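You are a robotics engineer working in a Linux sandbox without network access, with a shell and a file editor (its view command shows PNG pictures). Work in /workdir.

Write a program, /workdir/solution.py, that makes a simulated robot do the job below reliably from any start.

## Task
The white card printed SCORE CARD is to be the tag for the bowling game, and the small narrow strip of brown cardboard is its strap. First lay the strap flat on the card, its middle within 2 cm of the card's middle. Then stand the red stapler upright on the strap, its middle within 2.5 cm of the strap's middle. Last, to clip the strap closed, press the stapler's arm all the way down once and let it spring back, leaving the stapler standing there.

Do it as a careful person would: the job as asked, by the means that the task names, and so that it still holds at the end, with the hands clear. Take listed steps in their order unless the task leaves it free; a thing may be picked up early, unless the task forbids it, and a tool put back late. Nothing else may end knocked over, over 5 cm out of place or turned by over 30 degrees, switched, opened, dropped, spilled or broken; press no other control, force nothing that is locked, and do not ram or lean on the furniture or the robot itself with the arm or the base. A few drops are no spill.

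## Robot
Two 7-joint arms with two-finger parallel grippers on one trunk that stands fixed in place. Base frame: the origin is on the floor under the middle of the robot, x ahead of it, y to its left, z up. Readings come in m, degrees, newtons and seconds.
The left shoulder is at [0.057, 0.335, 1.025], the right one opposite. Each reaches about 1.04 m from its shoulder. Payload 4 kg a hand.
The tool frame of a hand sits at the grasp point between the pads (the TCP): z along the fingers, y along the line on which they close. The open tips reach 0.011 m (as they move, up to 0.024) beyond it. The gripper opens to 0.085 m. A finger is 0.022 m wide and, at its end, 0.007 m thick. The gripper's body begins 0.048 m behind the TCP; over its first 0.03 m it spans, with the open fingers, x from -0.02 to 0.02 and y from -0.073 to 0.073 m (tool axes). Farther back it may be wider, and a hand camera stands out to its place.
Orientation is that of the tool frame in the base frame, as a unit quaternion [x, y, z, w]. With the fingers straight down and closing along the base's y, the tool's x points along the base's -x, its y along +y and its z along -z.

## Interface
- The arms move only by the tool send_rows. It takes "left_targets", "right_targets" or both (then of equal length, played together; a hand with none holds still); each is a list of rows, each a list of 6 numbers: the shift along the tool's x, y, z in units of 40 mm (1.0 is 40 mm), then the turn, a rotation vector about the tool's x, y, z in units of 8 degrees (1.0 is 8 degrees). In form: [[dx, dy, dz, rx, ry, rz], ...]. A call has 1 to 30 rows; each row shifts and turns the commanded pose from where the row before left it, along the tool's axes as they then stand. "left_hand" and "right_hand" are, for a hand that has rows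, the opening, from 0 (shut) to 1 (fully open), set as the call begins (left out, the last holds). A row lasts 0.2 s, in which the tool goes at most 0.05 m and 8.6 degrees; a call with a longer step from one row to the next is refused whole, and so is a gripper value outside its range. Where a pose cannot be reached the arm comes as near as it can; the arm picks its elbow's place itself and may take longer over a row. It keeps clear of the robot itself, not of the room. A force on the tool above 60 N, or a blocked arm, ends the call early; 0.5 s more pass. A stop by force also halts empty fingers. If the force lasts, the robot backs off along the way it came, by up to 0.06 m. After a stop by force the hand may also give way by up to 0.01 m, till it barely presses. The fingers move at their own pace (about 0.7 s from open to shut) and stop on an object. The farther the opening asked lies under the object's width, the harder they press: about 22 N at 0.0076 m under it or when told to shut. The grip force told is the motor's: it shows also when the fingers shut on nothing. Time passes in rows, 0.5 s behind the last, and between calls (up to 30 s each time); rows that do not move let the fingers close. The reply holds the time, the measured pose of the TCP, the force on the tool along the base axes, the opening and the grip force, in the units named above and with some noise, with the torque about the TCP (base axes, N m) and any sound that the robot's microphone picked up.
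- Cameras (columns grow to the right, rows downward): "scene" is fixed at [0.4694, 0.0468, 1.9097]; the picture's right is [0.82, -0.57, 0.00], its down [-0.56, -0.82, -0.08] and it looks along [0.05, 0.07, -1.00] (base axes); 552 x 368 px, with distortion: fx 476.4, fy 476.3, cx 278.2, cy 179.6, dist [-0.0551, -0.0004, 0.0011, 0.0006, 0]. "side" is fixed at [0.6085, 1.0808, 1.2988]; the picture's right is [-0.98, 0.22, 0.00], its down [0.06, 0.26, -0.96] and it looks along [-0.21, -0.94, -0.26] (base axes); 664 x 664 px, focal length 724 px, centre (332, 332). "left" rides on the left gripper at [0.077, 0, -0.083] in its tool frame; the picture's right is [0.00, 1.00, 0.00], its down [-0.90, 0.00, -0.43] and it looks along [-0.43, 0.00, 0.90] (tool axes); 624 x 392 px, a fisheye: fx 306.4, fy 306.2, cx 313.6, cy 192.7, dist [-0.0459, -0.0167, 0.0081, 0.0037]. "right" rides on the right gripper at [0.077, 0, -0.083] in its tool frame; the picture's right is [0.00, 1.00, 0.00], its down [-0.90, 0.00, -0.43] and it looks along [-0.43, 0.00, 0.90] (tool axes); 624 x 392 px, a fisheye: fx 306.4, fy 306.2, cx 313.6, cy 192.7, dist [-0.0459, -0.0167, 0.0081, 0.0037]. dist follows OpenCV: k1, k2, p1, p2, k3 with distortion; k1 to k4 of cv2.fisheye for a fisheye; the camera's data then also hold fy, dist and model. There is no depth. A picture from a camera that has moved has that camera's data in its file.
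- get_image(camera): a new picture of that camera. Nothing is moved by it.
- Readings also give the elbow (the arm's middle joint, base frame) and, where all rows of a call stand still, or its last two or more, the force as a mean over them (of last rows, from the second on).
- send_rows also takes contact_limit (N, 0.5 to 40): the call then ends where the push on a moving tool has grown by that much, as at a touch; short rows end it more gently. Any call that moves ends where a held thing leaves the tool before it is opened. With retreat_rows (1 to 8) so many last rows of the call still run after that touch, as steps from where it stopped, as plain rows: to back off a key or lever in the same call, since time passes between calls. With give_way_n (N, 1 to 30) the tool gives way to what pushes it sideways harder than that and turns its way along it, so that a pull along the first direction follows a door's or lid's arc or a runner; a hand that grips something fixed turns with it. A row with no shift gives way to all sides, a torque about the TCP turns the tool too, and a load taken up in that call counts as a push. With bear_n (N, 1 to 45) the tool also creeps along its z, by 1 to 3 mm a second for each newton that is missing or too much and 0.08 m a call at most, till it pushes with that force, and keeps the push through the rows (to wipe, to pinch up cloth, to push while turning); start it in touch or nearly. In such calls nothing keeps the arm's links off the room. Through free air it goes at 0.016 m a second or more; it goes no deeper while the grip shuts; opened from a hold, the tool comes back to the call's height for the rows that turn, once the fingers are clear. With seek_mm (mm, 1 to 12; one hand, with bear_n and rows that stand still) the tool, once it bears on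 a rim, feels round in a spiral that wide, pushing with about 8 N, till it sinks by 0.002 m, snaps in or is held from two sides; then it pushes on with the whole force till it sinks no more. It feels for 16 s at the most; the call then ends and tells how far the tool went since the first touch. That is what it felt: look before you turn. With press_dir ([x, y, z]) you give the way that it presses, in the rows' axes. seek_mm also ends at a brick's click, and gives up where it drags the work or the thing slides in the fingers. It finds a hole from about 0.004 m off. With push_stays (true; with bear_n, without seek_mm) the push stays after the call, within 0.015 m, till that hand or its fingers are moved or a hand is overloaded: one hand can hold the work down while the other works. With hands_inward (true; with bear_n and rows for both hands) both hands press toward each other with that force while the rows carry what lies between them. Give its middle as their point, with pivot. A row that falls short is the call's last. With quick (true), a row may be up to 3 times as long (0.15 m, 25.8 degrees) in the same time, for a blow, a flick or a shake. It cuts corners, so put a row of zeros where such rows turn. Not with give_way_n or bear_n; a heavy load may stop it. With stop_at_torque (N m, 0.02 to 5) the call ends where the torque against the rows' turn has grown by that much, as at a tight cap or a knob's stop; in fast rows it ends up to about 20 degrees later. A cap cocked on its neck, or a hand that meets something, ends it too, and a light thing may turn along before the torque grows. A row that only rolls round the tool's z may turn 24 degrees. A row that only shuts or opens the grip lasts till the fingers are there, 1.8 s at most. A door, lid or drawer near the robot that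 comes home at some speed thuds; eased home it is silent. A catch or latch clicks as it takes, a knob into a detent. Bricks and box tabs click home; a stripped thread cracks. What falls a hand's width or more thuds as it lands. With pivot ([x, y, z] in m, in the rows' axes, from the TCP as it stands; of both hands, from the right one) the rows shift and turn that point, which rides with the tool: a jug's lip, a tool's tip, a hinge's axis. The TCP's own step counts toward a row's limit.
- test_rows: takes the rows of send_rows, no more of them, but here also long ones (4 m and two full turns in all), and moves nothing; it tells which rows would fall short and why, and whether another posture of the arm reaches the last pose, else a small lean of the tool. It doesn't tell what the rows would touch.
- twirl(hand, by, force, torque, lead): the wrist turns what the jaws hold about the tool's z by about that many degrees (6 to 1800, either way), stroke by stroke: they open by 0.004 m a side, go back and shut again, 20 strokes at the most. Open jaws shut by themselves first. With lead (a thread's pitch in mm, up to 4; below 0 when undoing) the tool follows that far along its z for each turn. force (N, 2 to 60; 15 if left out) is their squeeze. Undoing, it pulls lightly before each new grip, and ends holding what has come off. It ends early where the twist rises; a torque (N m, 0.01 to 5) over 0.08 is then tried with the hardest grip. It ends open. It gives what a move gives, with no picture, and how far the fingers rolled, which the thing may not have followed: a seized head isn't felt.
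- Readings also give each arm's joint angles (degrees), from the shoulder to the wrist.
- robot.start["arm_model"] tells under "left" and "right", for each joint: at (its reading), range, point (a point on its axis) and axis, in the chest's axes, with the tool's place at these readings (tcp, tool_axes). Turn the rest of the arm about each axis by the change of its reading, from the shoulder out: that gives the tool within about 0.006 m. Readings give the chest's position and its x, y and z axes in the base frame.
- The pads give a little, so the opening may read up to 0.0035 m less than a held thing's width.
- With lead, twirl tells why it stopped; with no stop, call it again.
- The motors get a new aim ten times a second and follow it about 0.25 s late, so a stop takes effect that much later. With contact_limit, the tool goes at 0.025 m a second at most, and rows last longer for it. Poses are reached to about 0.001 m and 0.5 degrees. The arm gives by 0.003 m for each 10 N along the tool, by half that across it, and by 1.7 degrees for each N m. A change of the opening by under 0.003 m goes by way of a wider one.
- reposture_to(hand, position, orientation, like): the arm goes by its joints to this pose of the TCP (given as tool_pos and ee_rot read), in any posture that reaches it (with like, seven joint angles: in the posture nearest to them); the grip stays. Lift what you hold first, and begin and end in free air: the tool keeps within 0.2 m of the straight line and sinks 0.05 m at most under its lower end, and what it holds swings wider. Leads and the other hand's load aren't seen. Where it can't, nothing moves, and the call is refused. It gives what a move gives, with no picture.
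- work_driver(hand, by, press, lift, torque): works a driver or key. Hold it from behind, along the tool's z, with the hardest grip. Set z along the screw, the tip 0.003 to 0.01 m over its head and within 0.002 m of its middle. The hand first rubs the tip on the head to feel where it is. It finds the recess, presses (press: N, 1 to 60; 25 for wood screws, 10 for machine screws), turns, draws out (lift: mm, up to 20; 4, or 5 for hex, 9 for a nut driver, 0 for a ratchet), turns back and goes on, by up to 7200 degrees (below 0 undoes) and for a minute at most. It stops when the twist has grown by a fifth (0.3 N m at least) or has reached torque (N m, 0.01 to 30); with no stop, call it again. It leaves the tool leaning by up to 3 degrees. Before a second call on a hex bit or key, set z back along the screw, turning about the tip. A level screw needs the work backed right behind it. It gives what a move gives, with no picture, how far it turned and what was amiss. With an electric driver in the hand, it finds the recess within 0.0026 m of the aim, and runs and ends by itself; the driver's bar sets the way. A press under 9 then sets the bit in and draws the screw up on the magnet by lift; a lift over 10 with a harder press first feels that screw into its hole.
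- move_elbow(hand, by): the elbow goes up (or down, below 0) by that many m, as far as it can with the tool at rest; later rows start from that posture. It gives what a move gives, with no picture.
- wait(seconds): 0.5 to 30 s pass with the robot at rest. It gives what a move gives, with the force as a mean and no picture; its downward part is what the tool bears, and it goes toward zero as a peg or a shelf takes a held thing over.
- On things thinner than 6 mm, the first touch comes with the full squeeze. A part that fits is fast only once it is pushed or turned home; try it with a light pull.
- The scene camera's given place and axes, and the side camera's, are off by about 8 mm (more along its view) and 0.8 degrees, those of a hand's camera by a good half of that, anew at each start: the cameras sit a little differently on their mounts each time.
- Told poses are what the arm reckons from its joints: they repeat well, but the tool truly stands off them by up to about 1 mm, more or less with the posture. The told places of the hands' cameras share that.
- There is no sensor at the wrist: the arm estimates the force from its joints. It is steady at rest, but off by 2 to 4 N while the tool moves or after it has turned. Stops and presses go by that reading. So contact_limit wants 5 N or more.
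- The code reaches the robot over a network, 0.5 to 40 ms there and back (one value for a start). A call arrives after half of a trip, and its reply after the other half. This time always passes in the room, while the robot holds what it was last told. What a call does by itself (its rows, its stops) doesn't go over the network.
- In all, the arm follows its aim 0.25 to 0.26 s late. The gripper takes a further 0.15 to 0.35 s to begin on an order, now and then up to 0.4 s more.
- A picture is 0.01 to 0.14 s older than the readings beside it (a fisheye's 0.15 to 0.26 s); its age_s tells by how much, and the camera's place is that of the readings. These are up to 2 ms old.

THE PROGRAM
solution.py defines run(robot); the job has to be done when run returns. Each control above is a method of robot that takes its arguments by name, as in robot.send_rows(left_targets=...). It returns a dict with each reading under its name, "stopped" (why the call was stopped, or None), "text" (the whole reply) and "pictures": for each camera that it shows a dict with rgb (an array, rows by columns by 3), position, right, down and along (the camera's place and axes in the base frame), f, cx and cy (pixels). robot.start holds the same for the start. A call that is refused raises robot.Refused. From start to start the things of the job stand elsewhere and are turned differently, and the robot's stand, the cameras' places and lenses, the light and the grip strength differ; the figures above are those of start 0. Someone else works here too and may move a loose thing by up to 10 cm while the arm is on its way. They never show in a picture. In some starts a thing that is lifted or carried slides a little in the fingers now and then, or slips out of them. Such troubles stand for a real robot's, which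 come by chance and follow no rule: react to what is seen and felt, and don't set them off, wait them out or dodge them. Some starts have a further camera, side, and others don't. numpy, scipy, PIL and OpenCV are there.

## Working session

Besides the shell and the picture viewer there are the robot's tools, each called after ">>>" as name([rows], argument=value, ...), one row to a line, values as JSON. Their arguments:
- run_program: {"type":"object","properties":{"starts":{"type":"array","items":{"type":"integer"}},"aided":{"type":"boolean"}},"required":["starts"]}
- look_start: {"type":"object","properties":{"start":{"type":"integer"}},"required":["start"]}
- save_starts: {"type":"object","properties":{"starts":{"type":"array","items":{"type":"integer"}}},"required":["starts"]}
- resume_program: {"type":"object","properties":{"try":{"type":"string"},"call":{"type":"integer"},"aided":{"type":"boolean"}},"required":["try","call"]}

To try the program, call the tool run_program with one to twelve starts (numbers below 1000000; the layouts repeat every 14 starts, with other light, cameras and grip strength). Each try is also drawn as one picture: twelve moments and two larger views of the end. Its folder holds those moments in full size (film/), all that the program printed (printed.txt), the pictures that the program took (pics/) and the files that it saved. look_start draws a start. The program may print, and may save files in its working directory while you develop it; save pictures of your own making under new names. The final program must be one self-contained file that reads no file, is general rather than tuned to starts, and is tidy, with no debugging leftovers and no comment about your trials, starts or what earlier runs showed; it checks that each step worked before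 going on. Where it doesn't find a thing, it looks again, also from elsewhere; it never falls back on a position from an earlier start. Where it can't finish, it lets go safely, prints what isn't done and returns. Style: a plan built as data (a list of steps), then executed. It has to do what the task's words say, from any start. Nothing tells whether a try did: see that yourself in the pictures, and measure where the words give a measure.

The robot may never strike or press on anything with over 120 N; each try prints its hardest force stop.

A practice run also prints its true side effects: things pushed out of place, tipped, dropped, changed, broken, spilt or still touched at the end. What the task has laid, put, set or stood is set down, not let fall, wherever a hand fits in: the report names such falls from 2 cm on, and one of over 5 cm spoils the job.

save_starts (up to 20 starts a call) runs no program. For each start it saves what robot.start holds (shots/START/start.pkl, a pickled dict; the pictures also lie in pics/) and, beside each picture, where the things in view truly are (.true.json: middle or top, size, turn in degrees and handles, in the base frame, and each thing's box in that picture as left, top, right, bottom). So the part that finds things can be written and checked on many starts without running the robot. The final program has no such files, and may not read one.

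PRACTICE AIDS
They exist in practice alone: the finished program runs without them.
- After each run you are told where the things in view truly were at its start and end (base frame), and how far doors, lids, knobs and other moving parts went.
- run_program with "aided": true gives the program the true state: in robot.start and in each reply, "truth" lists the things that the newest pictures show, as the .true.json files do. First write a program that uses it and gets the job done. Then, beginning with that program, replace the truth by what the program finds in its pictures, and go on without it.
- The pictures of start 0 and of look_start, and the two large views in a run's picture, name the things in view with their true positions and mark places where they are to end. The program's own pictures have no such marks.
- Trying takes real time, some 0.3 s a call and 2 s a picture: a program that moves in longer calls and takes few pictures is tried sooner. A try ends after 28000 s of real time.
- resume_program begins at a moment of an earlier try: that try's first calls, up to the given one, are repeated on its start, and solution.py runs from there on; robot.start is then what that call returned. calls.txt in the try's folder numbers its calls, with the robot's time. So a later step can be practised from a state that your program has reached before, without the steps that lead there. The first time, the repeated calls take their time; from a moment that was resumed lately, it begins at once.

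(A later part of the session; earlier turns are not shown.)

```bash
cd /workdir && wc -l dev/core.py dev/harness.py && sed -n 1,520p dev/core.py
```

```text
 1066 dev/core.py
   57 dev/harness.py
 1123 total
"""Lays the strap on the score card, stands the stapler on the strap and presses its arm once.

Lengths are in metres, angles in degrees, places in the robot's base frame.
"""
from collections import namedtuple
from dataclasses import dataclass
from functools import lru_cache
from itertools import product

import cv2
import numpy as np
from scipy.optimize import least_squares
from scipy.spatial import cKDTree
from scipy.spatial.transform import Rotation

UP = np.array([0.0, 0.0, 1.0])
HANDS = ("left", "right")
SIDE = {"left": 1, "right": -1}
USUAL_BENCH_HEIGHT = 0.88  # first guess; measured with a hand camera and by touch
BENCH_MIDDLE = (0.7, 0.0)  # of the area ahead that is searched

WIDE_OPEN = 0.085
FINGER_HALF_WIDTH = 0.011
CAMERA_ON_TOOL = np.array([0.077, 0.0, -0.083])
WRIST_TO_TCP = 0.31
EASY_STRETCH, FULL_STRETCH = 0.722, 0.731  # from shoulder to wrist

LOOK_HEIGHT = 0.26  # of a hand's camera over the bench
SAFE_HEIGHT = 0.115  # of the fingertips, over mugs and tins
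HOVER = 0.014  # of the fingertips over a thing, for the last look
CARRY_HEIGHTS = (0.03, 0.06, 0.09, 0.125)

# The spot that is pressed, in the stapler's frame, with its arm up and with its arm down.
PRESS_TOP = np.array([0.036, 0.0, 0.058])
PRESS_BOTTOM = np.array([0.040, 0.0, 0.0435])


# ---------------------------------------------------------------- geometry

@dataclass(frozen=True, eq=False)
class Pose:
    """A place and the axes (as columns) of a frame."""
    at: np.ndarray
    axes: np.ndarray

    def __matmul__(self, other):
        return Pose(self.carry(other.at), self.axes @ other.axes)

    def carry(self, points):
        return np.asarray(points) @ self.axes.T + self.at

    def inverse(self):
        return Pose(-self.at @ self.axes, self.axes.T)

    def shifted(self, by):
        return Pose(self.at + by, self.axes)

    def at_height(self, z):
        return self.shifted((z - self.at[2]) * UP)

    def nudged(self, change):
        """Shifted along and turned about its own axes by six numbers."""
        turn = Rotation.from_rotvec(np.radians(change[3:])).as_matrix()
        return self @ Pose(np.asarray(change[:3], float), turn)

    @property
    def yaw(self):
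        return float(np.degrees(np.arctan2(self.axes[1, 0], self.axes[0, 0])))

    @property
    def tilt(self):
        return float(np.degrees(np.arccos(np.clip(self.axes[2, 2], -1, 1))))


def level_pose(at, yaw):
    return Pose(np.array(at, float), Rotation.from_euler("z", yaw, degrees=True).as_matrix())


def tool_axes(yaw, lean):
    """Fingers down, camera towards yaw, fingertips swung out that way by lean."""
    return Rotation.from_euler("ZYX", [yaw, -lean, 180], degrees=True).as_matrix()


def wrap(angle, period=360):
    return (angle + period / 2) % period - period / 2


def apart(first, second):
    return float(np.linalg.norm((first.at - second.at)[:2]))


def box(xs, ys, zs):
    return np.array(list(product(xs, ys, zs)), float)


def tip_reach(opening):
    """How far the fingertips stand beyond the TCP; they swing on a four-bar linkage."""
    return float(np.sqrt(0.0575 ** 2 - (opening / 2 - 0.0057) ** 2)) - 0.033


def finger_parts(opening):
    """The links of both fingers in the tool frame, as eight corners each."""
    y, z = opening / 2, tip_reach(opening)

    def link(half_width, near_ys, near_z, far_ys, far_z):
        xs = (-half_width, half_width)
        return np.stack([box(xs, near_ys, [near_z]), box(xs, far_ys, [far_z])], 1).reshape(8, 3)

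    parts = [link(FINGER_HALF_WIDTH, (y, y + 0.007), z, (y, y + 0.007), z - 0.038),
             link(0.007, (y, y + 0.013), z - 0.008, (y, y + 0.014), z - 0.040),
             link(0.007, (y, y + 0.028), z - 0.045, (y, y + 0.031), z - 0.056),
             link(0.020, (y + 0.002, y + 0.015), z - 0.039, (0.006, 0.021), -0.078),
             link(0.014, (y + 0.020, y + 0.030), z - 0.047, (0.054, 0.070), -0.075)]
    return parts + [part * [1, -1, 1] for part in parts]


def filled(corners, spacing):
    """Points all through a solid given by eight corners in the order of box()."""
    points = corners.reshape(2, 2, 2, 3)
    for axis in range(3):
        first, last = np.moveaxis(points, axis, 0)
        count = int(np.linalg.norm(last - first, axis=-1).max() / spacing) + 2
        points = np.linspace(first, last, count, axis=axis)
    return points.reshape(-1, 3)


@lru_cache(maxsize=None)
def hand_cloud(opening, spacing=0.008):
    """Points on the fingers, the gripper's body and its camera, in the tool frame."""
    body = [box((-0.020, 0.020), (-0.068, 0.068), (-0.070, -0.090)),
            box((-0.065, 0.040), (-0.040, 0.040), (-0.072, -0.120)),
            box((0.062, 0.100), (-0.018, 0.018), (-0.076, -0.110))]
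    return np.vstack([filled(part, spacing) for part in finger_parts(opening)]
                     + [filled(part, 2 * spacing) for part in body])


def stapler_arm_shape():
    """Points on the red arm in the stapler's frame: origin under its middle, x to the nose."""
    along, around = np.meshgrid(np.sin(np.linspace(-np.pi / 2, np.pi / 2, 31)), np.radians(np.arange(0, 360, 18)))
    girth = (1 - np.abs(along) ** 13) ** 0.4
    across, rise = (np.sign(part) * np.abs(part) ** 0.6 for part in (np.cos(around), np.sin(around)))
    z = 0.0425 + 0.0094 * along + girth * rise * np.where(rise > 0, 0.0137 - 0.0095 * along ** 2, 0.0054)
    return np.stack([0.0706 * along - 0.003, 0.0176 * girth * across, z], -1).reshape(-1, 3)


@dataclass(frozen=True, eq=False)
class Thing:
    """Its frame has the origin under its middle and x along it; shape is its coloured part."""
    name: str
    length: float
    width: float
    height: float
    colour: str
    shape: np.ndarray

    def cloud(self, spacing):
        x, y = self.length / 2, self.width / 2
        points = filled(box((-x, x), (-y, y), (0, self.height)), spacing)
        near = np.abs(points[:, :1] - self.shape[:, 0]) < 0.008
        tops = np.where(near, self.shape[:, 2], self.shape[:, 2].min()).max(1)
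        points[:, 2] *= tops / self.height
        return points

    def distance(self, pose, points):
        """How far points lie outside its footprint, seen from above."""
        local = np.abs(pose.inverse().carry(points)[..., :2])
        return np.linalg.norm(np.maximum(local - [self.length / 2, self.width / 2], 0), axis=-1)


CARD = Thing("card", 0.127, 0.076, 0.003, "white", box((-0.0635, 0.0635), (-0.038, 0.038), [0.003]))
STRAP = Thing("strap", 0.090, 0.024, 0.003, "brown", box((-0.045, 0.045), (-0.012, 0.012), [0.003]))
STAPLER = Thing("stapler", 0.150, 0.038, 0.059, "red", stapler_arm_shape())


# ---------------------------------------------------------------- seeing

def ramp(values, low, high):
    return np.clip((values - low) / (high - low), 0, 1).astype(np.float32)


def sample(image, pixels):
    """The image at an array of pixel rows; zero outside it."""
    return cv2.remap(image, np.asarray(pixels, np.float32), None, cv2.INTER_LINEAR)


def smooth_widely(image):
    small = cv2.resize(image.astype(np.float32), None, fx=0.125, fy=0.125, interpolation=cv2.INTER_AREA)
    return cv2.resize(cv2.GaussianBlur(small, (0, 0), 4), image.shape[::-1])


class View:
    """A picture, its camera, and how well each pixel fits the colours that matter."""

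    def __init__(self, picture, mount_error=np.zeros(6)):
        self.picture = picture
        axes = np.column_stack([picture["right"], picture["down"], picture["along"]])
        self.camera = Pose(np.array(picture["position"], float), axes).nudged(mount_error)
        rgb = cv2.GaussianBlur(np.asarray(picture["rgb"], np.float32), (0, 0), 0.7)
        self.clear = np.ones(rgb.shape[:2], np.float32)
        if picture.get("model") == "fisheye":
            rows, columns = np.indices(self.clear.shape)
            self.clear[np.hypot(columns - picture["cx"], rows - picture["cy"]) > picture["f"]] = 0
        self.colours = self.sort_colours(rgb)

    @staticmethod
    def sort_colours(rgb):
        """Colours are judged against the bench's wood, which cancels light and colour cast."""
        red, green, blue = np.moveaxis(np.log(rgb + 4), 2, 0)
        warm, yellow = red - green, green - blue
        wood = (warm > 0.08) & (warm < 0.45) & (yellow > 0.01) & (green > 3.9)
        if wood.mean() < 0.03:
            wood = green >= np.median(green)
        warm, yellow, light = (part - np.median(part[wood]) for part in (warm, yellow, green))
        wood = (np.abs(warm + yellow) < 0.13) & (np.abs(yellow - 0.7 * warm) < 0.045) & (light > -0.9)
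        weight = smooth_widely(wood) + 0.02
        warm, yellow, light = (part - smooth_widely(part * wood) / weight for part in (warm, yellow, light))
        lit = ramp(light, -1.1, -0.7)
        return {"brown": ramp(np.minimum(yellow - 0.7 * warm, yellow), 0.01, 0.11) * lit,
                "white": ramp(-warm - yellow, 0.05, 0.22) * ramp(light, -0.35, 0.0),
                "red": ramp(warm, 0.15, 0.50) * ramp(light + warm, -1.3, -0.9),
                "wood": ramp(warm + yellow, -0.17, -0.09) * ramp(-warm, -0.25, -0.15) * lit,
                "dark": ramp(-np.exp(light), -1.0, -0.2)}

    def project(self, points):
        return self.lens(self.camera.inverse().carry(points))

    def lens(self, rays):
        """Pixels of points given in the camera's frame."""
        picture = self.picture
        k = np.zeros(5) if picture.get("dist") is None else picture["dist"]
        x, y, depth = np.moveaxis(rays, -1, 0)
        if picture.get("model") == "fisheye":
            radius = np.hypot(x, y) + 1e-9
            angle = np.arctan2(radius, depth)
            scale = angle * np.polyval([k[3], k[2], k[1], k[0], 1], np.minimum(angle ** 2, 2)) / radius
            x, y = x * scale, y * scale
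        else:
            x, y = (part / np.maximum(depth, 0.01) for part in (x, y))
            r2 = np.minimum(x * x + y * y, 1.5)
            scale = np.polyval([k[4], k[1], k[0], 1], r2) + 2 * (k[2] * y + k[3] * x)
            x, y = x * scale + k[3] * r2, y * scale + k[2] * r2
        return np.stack([picture["f"] * x + picture["cx"],
                         picture.get("fy", picture["f"]) * y + picture["cy"]], -1)

    def cover(self, points):
        """The pixels that the convex hull of the points takes up."""
        mask = np.zeros(self.clear.shape, np.uint8)
        hull = cv2.convexHull(np.clip(self.project(points), -3000, 3000).round().astype(np.int32))
        return cv2.fillConvexPoly(mask, hull, 1)

    def hide(self, parts):
        mask = np.max([self.cover(part) for part in parts], 0)
        self.clear[cv2.dilate(mask, np.ones((5, 5), np.uint8)) > 0] = 0

    def clear_for(self, thing):
        """Where the thing could show: the stapler may hide the flat things."""
        if thing is STAPLER:
            return self.clear
        in_front = cv2.dilate(self.colours["red"], np.ones((3, 3), np.uint8))
        return self.clear * (in_front < 0.5)


def find_edges(image, clear, starts, ends, reach):
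    """For outline pieces in pixels, where the image falls off most steeply on their normals."""
    middles, runs = (starts + ends) / 2, ends - starts
    normals = runs[:, ::-1] * [1, -1] / (np.linalg.norm(runs, axis=1, keepdims=True) + 1e-9)
    steps = np.arange(-reach - 1.5, reach + 1.6, 0.25)
    pixels = middles[:, None] + steps[:, None] * normals[:, None]
    values, seen = sample(image, pixels), sample(clear, pixels) > 0.99
    seen = seen[:, :-12] & seen[:, 12:]
    falls = (values[:, :-12] - values[:, 12:]) * seen
    steps = steps[6:-6]
    best = np.argmax(falls * (1 - 0.3 * (steps / reach) ** 2), 1)
    sharp = falls[np.arange(len(best)), best] > 0.15
    return middles + steps[best, None] * normals, normals, sharp, seen[:, len(steps) // 2]


def fit_outline(guess, spread, sights, reaches):
    """Moves a body till its outline lies on the edges in the pictures.

    spread is how far each of the pose's six numbers may be off (0 fixes it). A sight is a view,
    an image that is high inside the body, the usable pixels and a function that gives the
    outline's pieces for a pose. Returns the change, and the shares of the outline that are in
    view and, of those, that lie on an edge.
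    """
    spread, amounts = np.asarray(spread, float), np.zeros(6)
    for reach in reaches:
        pose, matches, seen = guess.nudged(amounts * spread), [], []
        for view, image, clear, outline in sights:
            starts, ends = outline(pose)
            edges, normals, sharp, in_view = find_edges(
                image, clear, view.project(pose.carry(starts)), view.project(pose.carry(ends)), reach)
            use = sharp & in_view
            matches.append((view, (starts + ends)[use] / 2, edges[use], normals[use]))
            seen.extend(in_view)

        def misses(trial):
            moved = guess.nudged(trial * spread)
            return np.concatenate([trial] + [((view.project(moved.carry(points)) - edges) * normals).sum(1)
                                             for view, points, edges, normals in matches])

        amounts = least_squares(misses, amounts, loss="soft_l1", max_nfev=8).x
    on_edge = np.sum(np.abs(misses(amounts)[6:]) < 0.6 * reaches[-1])
    return amounts * spread, float(np.mean(seen)), on_edge / max(sum(seen), 1)


def silhouette(shape, pose, view, pieces=90):
    """Short pieces round a convex shape's outline as the view sees it, in the shape's frame."""
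    rays = (view.camera.inverse() @ pose).carry(shape)
    flat = (rays[:, :2] / np.maximum(rays[:, 2:], 0.005)).astype(np.float32)
    corners = cv2.convexHull(flat, returnPoints=False).ravel()
    ring = shape[np.append(corners, corners[0])]
    way = np.append(0, np.cumsum(np.linalg.norm(np.diff(ring, axis=0), axis=1)))
    stops = np.linspace(0, way[-1], pieces + 1)
    points = np.column_stack([np.interp(stops, way, ring[:, axis]) for axis in range(3)])
    return points[:-1], points[1:]


Sighting = namedtuple("Sighting", "pose in_view agreement")
ON_BENCH = (0.02, 0.02, 0, 0, 0, 15)


def fit_thing(thing, guess, views, spread=ON_BENCH, reaches=(10, 5, 2.5)):
    sights = [(view, view.colours[thing.colour], view.clear_for(thing),
               lambda pose, view=view: silhouette(thing.shape, pose, view)) for view in views]
    change, in_view, agreement = fit_outline(guess, spread, sights, reaches)
    return Sighting(guess.nudged(change), in_view, agreement)


def fit_either_way(thing, guess, views, spread=ON_BENCH):
    """As fit_thing, and tells the stapler's nose from its hinge by the slope of its arm."""
    turns = (0, 180) if thing is STAPLER else (0,)
    fits = [fit_thing(thing, guess @ level_pose(np.zeros(3), turn), views, spread) for turn in turns]
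    return max(fits, key=lambda sighting: sighting.agreement)


def measure_mount(picture, tool, opening):
    """How a hand's camera sits off its told place, from the outline of the open finger pads."""
    view, y, z, x = View(picture), opening / 2, tip_reach(opening), FINGER_HALF_WIDTH
    rounding = 0.0011
    lines = [np.linspace([x - rounding, -y - 0.005, z - rounding], [x - rounding, -y, z - rounding], 6),
             np.linspace([x - 0.004, -y, z], [0.004 - x, -y, z], 11),
             np.linspace([-x, -y, z - 0.004], [-x, -y, z - 0.036], 15),
             np.linspace([-x, -y, z - 0.0375], [-x, -y - 0.002, z - 0.0375], 3)]
    lines += [line[::-1] * [1, -1, 1] for line in lines]
    pieces = np.vstack([line[:-1] for line in lines]), np.vstack([line[1:] for line in lines])
    from_camera = view.camera.inverse() @ tool
    sight = (view, view.colours["dark"], view.clear, lambda _: [from_camera.carry(part) for part in pieces])
    change, _, agreement = fit_outline(view.camera, [0.006] * 3 + [0.2] * 3, [sight], (24, 12, 5, 2))
    return -change, agreement


def top_down(centre, half_size, cell, z):
    """A square grid of points on a level plane; rows run along x, columns along y."""
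    steps = np.arange(-half_size, half_size, cell)
    x, y = np.meshgrid(centre[0] + steps, centre[1] + steps, indexing="ij")
    return np.stack([x, y, np.full_like(x, z)], -1)


def likely_places(thing, view, centre, half_size, floor, count=4):
    """Poses at which a patch of the thing's colour and size stands out on all its sides."""
    cell, rim = 0.003, 0.010
    low, high = thing.shape.min(0), thing.shape.max(0)
    half_length, half_width, _ = (high - low) / 2
    grid = top_down(centre, half_size, cell, floor + (low[2] + high[2]) / 2)
    pixels = view.project(grid)
    clear = sample(view.clear_for(thing), pixels)
    if thing is CARD:
        clear = clear * (sample(view.colours["brown"], pixels) < 0.6)
    colour = sample(view.colours[thing.colour], pixels) * clear
    radius = int(np.hypot(half_length + rim, half_width + rim) / cell) + 1
    dx, dy = (np.indices((2 * radius + 1,) * 2) - radius) * cell

    def mean_over(region, unseen):
        kernel = region.astype(np.float32) / region.sum()
        total, share = (cv2.filter2D(image, -1, kernel, borderType=cv2.BORDER_CONSTANT)
                        for image in (colour, clear))
        lacking = np.maximum(0.35 - share, 0)
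        return (total + unseen * lacking) / (share + lacking)

    yaws, scores = np.arange(-90, 90, 10), []
    for yaw in np.radians(yaws):
        along, across = dx * np.cos(yaw) + dy * np.sin(yaw), dy * np.cos(yaw) - dx * np.sin(yaw)
        beyond_end, beyond_side = np.abs(along) - half_length, np.abs(across) - half_width
        inside = (beyond_end < 0) & (beyond_side < -0.001)
        ends = (beyond_end > 0.003) & (beyond_end < rim) & (beyond_side < 0)
        sides = (beyond_side > 0.003) & (beyond_side < rim) & (beyond_end < 0)
        within = [mean_over(inside & half, 0.0) for half in (along > 0, along < 0)]
        around = [mean_over(part, 0.3) for part in (ends & (along > 0), ends & (along < 0),
                                                    sides & (across > 0), sides & (across < 0))]
        scores.append(np.min(within, 0) - 0.5 * np.max(around, 0) - 0.5 * np.mean(around, 0))
    score, turn = np.max(scores, 0), np.argmax(scores, 0)
    peaks = np.argwhere((score > 0.2) & (score >= cv2.dilate(score, np.ones((21, 21), np.uint8))))
    peaks = sorted(map(tuple, peaks), key=lambda peak: -score[peak])[:count]
    return [(float(score[peak]), level_pose(grid[peak], yaws[turn[peak]]).at_height(floor)) for peak in peaks]


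def spot(thing, view, centre, half_size, floor):
    """Everything in the view that has the thing's colour and outline, the best first."""
    found = []
    for contrast, guess in likely_places(thing, view, centre, half_size, floor):
        sighting = fit_either_way(thing, guess, [view])
        merit = contrast + sighting.agreement * sighting.in_view
        if merit > 0.9 and sighting.agreement > 0.55:
            found.append((merit, sighting))
    return [sighting for _, sighting in sorted(found, key=lambda entry: -entry[0])]


# ---------------------------------------------------------------- moving

class Trouble(Exception):
    """Something did not go as planned; the step is taken up again from a fresh look."""


def between(start, end, step, turn=6.0):
    """Evenly spaced poses after start, up to end."""
    rotation = Rotation.from_matrix(start.axes.T @ end.axes).as_rotvec()
    count = int(max(np.linalg.norm(end.at - start.at) / step, np.degrees(np.linalg.norm(rotation)) / turn)) + 1
    return [Pose(start.at + share * (end.at - start.at), start.axes @ Rotation.from_rotvec(share * rotation).as_matrix())
            for share in np.arange(1, count + 1) / count]


def row(start, end):
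    change = start.inverse() @ end
    turn = np.degrees(Rotation.from_matrix(change.axes).as_rotvec())
    return [*(change.at / 0.04).tolist(), *(turn / 8).tolist()]


class Arm:
    """One arm with its gripper and camera. aim is the commanded pose, tool the measured one."""

    def __init__(self, robot, hand):
        self.robot, self.hand = robot, hand
        self.shoulder = np.array([0.057, 0.335 * SIDE[hand], 1.025])
        self.mount_error, self.mount_agreement = np.zeros(6), 0.0
        self.parked = False
        self.read(robot.start)
        self.aim = self.tool

    def read(self, reply):
        self.tool = Pose(np.array(reply[f"{self.hand}_tool_pos"], float),
                         Rotation.from_quat(reply[f"{self.hand}_ee_rot"]).as_matrix())
        self.opening = float(reply[f"{self.hand}_opening"])
        self.push = float(reply[f"{self.hand}_wrist_force"][2])

    @property
    def tip_height(self):
        tips = self.tool.carry(box((-FINGER_HALF_WIDTH, FINGER_HALF_WIDTH), [0], [tip_reach(self.opening)]))
        return float(tips[:, 2].min())

    def strain(self, tool, stretch=EASY_STRETCH):
        """A cost for holding the tool so; infinite beyond the arm's reach."""
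        x, y, z = tool.at - WRIST_TO_TCP * tool.axes[:, 2] - self.shoulder
        distance = (x * x + y * y + z * z) ** 0.5
        twist = abs(wrap(tool.yaw - np.degrees(np.arctan2(y, x))))
        if not 0.30 < distance < stretch or twist > 115:
            return np.inf
        return 300 * max(distance - 0.70, 0) + 0.2 * max(twist - 55, 0)

    def eased(self, tool):
        """The pose, leant out as far as it takes to bring it within reach."""
        leant = [tool.nudged([0, 0, 0, 0, lean, 0]) for lean in range(0, 31, 3)]
        return next((pose for pose in leant if np.isfinite(self.strain(pose))), tool)

    def move(self, poses, step=0.04, opening=None, touch=None, rest=0):
        """Goes through the poses. With touch (N), stops at that push and tells whether it did."""
        path = [self.aim]
        for pose in poses:
            path += between(path[-1], pose, step)
        path += path[-1:] * rest
        options = {} if touch is None else {"contact_limit": touch}
        if opening is not None:
            options[f"{self.hand}_hand"] = float(min(opening / WIDE_OPEN, 1))
        self.parked = False
        for first in range(0, len(path) - 1, 30):
            part = path[first:first + 31]
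            reply = self.robot.send_rows(**{f"{self.hand}_targets": list(map(row, part, part[1:]))}, **options)
            self.read(reply)
            fell_short = "out of reach" in reply["text"]
            self.aim = self.tool if reply["stopped"] or fell_short else part[-1]
            if fell_short:
                raise Trouble("the arm fell short of a pose")
            if reply["stopped"]:
                if touch is None:
                    raise Trouble(reply["stopped"])
                return True
        return False

    def move_gently(self, pose, rest=0):
        if self.move([pose], step=0.005, touch=8, rest=rest):
            raise Trouble("the hand met something")

    def feel_down(self, depth):
        """Sinks slowly till something is felt, by depth at the most; tells whether it was."""
        return self.move([self.aim.shifted(-depth * UP)], step=0.0015, touch=6)

    def rise_to(self, tip_height):
        """Straight up, slowly at first, and leaning out only where the reach runs out."""
        rise = tip_height - self.tip_height
        if rise > 0.002:
            start = self.aim.at_height(self.tool.at[2])
            stages = [height for height in (0.003, 0.008, 0.018, 0.04, 0.07) if height < rise] + [rise]
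            self.move([self.eased(start.shifted(height * UP)) for height in stages])

    def set_fingers(self, opening):
        self.move([], opening=opening, rest=1)

    def park(self, bench):
        """To the arm's own side, the elbow up and the wrist in the middle of its range."""
        place = self.shoulder + [0.34, 0.10 * SIDE[self.hand], bench + 0.27 - self.shoulder[2]]
        reply = self.robot.reposture_to(
            hand=self.hand, position=place.tolist(), like=[-18, 0, 0, 90, 0, 80, 15],
            orientation=Rotation.from_matrix(tool_axes(0, 12)).as_quat().tolist())
        self.read(reply)
        self.aim, self.parked = self.tool, not reply["stopped"]

    def look(self):
        picture = self.robot.get_image(camera=self.hand)["pictures"][self.hand]
        if self.mount_agreement < 0.9 and self.opening > WIDE_OPEN - 0.002:
            error, agreement = measure_mount(picture, self.tool, self.opening)
```

```bash
cd /workdir && cat dev/harness.py && ls runs && ls runs/007_start8 | head -80
```

```text
# ===== development harness =====
import pickle as _pk, time as _tm
_log=open('log.txt','w',buffering=1)
np.set_printoptions(precision=4,suppress=True,linewidth=200)
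_N={'card':'cardboard score card','strap':'cardboard strip','stapler':'stapler'}
_T={}
def L(*a): print(*a,file=_log)
def _ps(p): return f'{np.round(p.at*1000,1)} yaw {p.yaw:.1f} tilt {p.tilt:.1f}'
class _Proxy:
    def __init__(s,r): s.r=r; s.start=r.start; s.Refused=r.Refused; s.n=0; s.k=0; s.tr(r.start)
    def tr(s,r):
        for t in r.get('truth') or []:
            if t['name'] in _N.values():
                o=_T.get(t['name'])
                if o is None or o['centre']!=t['centre'] or o['tilt']!=t['tilt']: L('      TRUE',t['name'],t['centre'],t['yaw'],t['tilt'])
                _T[t['name']]=t
    def __getattr__(s,name):
        def f(**k):
            r=getattr(s.r,name)(**k); s.k+=1
            if name=='get_image': L(f'  #{s.k} pic {s.n}',k['camera']); _pk.dump(r,open(f"{s.n:03d}_{k['camera']}.pkl",'wb')); s.n+=1; s.tr(r)
            else:
                h=k.get('hand') or ('left' if 'left_targets' in k else 'right')
                L(f"  #{s.k} {r['time_s']} {name[:4]} {h[0]} n={len(k.get(h+'_targets',[]))} c={k.get('contact_limit')}",r[h+'_tool_pos'],'F',r[h+'_wrist_force'],'w',r[h+'_opening'],'J',[round(a) for a in r[h+'_joint angles']],(r['stopped'] or '')[:110],[(a,b) for a,b in r.items() if a not in s.r.start and a!='truth' and 'mean' not in a and 'allow' not in a and 'stopped' not in a] or '')
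            return r
        return f
_ft=fit_thing
def fit_thing(thing,guess,views,*a,**k):
    r=_ft(thing,guess,views,*a,**k)
    import sys; who=sys._getframe(1).f_code.co_name
    if who=='fit_either_way': who=sys._getframe(2).f_code.co_name
    t=_T.get(_N[thing.name]); L(f'    fit[{who}]',thing.name,len(views),_ps(r.pose),f'view {r.in_view:.2f} agree {r.agreement:.2f}','err '+str(np.round((r.pose.at[:2]-t['centre'][:2])*1000,1)) if t else '')
    return r
_pt=plan_transfer
def plan_transfer(arm,thing,place,goals,room=None):
    t0=_tm.process_time(); r=_pt(arm,thing,place,goals,room)
    if r.grip: L('PLAN',arm.hand,thing.name,f'cost {r.cost:.1f} grip',_ps(r.grip.tool),r.grip.opening,'goal',_ps(r.goal),'gaps',[round(room.gap((p@r.grip.tool).carry(hand_cloud(r.grip.opening)),thing)*1000,1) for p in (place,r.goal)] if room else '',f'{_tm.process_time()-t0:.1f}s')
    else: L('PLAN',arm.hand,thing.name,'none')
    if room: _pk.dump((room.everything.data,room.top,room.grid[0,0]),open(f'room_{_tm.time():.0f}.pk','wb'))
    return r
_pr=plan_route
def plan_route(arm,room,thing,start,goal,hold):
    t0=_tm.process_time(); r=_pr(arm,room,thing,start,goal,hold); L('ROUTE',[np.round((p@hold.inverse()).at*1000).tolist() for p in r],f'{_tm.process_time()-t0:.1f}s'); return r
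def _wrap(n):
    f=getattr(Job,n)
    def g(s,*a,**k):
        L('>>',n,*[x.name for x in a if isinstance(x,Thing)],f'bench {s.bench:.4f}')
        try: return f(s,*a,**k)
        except Trouble as e: L('!!',n,e); raise
    setattr(Job,n,g)
for _n in ('find_things','lay_strap','stand_stapler','press_stapler','check_stapler','take','carry','set_down','move_stapler_aside','inspect'): _wrap(_n)
_run=run
def run(robot):
    p=_Proxy(robot)
    if 'prepare' in globals(): prepare(p)
    _run(p)
002_start0
003_start0
006_start1
006_start11
006_start3
006_start7
006_start8
006_start9
007_start0
007_start1
007_start8
000_scene.pkl
001_left.pkl
002_left.pkl
003_left.pkl
004_left.pkl
005_left.pkl
006_left.pkl
007_left.pkl
008_left.pkl
009_left.pkl
010_left.pkl
011_left.pkl
012_left.pkl
013_left.pkl
014_left.pkl
015_left.pkl
016_left.pkl
017_left.pkl
018_left.pkl
019_left.pkl
020_left.pkl
021_left.pkl
022_left.pkl
023_left.pkl
024_left.pkl
025_left.pkl
026_left.pkl
027_left.pkl
028_left.pkl
029_left.pkl
030_left.pkl
031_left.pkl
032_left.pkl
033_left.pkl
034_left.pkl
035_left.pkl
036_left.pkl
037_left.pkl
038_left.pkl
039_left.pkl
040_left.pkl
041_left.pkl
042_left.pkl
043_left.pkl
044_left.pkl
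045_left.pkl
046_left.pkl
047_left.pkl
048_left.pkl
049_left.pkl
050_left.pkl
calls.txt
film
film.png
log.txt
pics
printed.txt
room_1797980046.pk
room_1797980101.pk
room_1797980113.pk
room_1797980167.pk
room_1797980229.pk
solution.py
```

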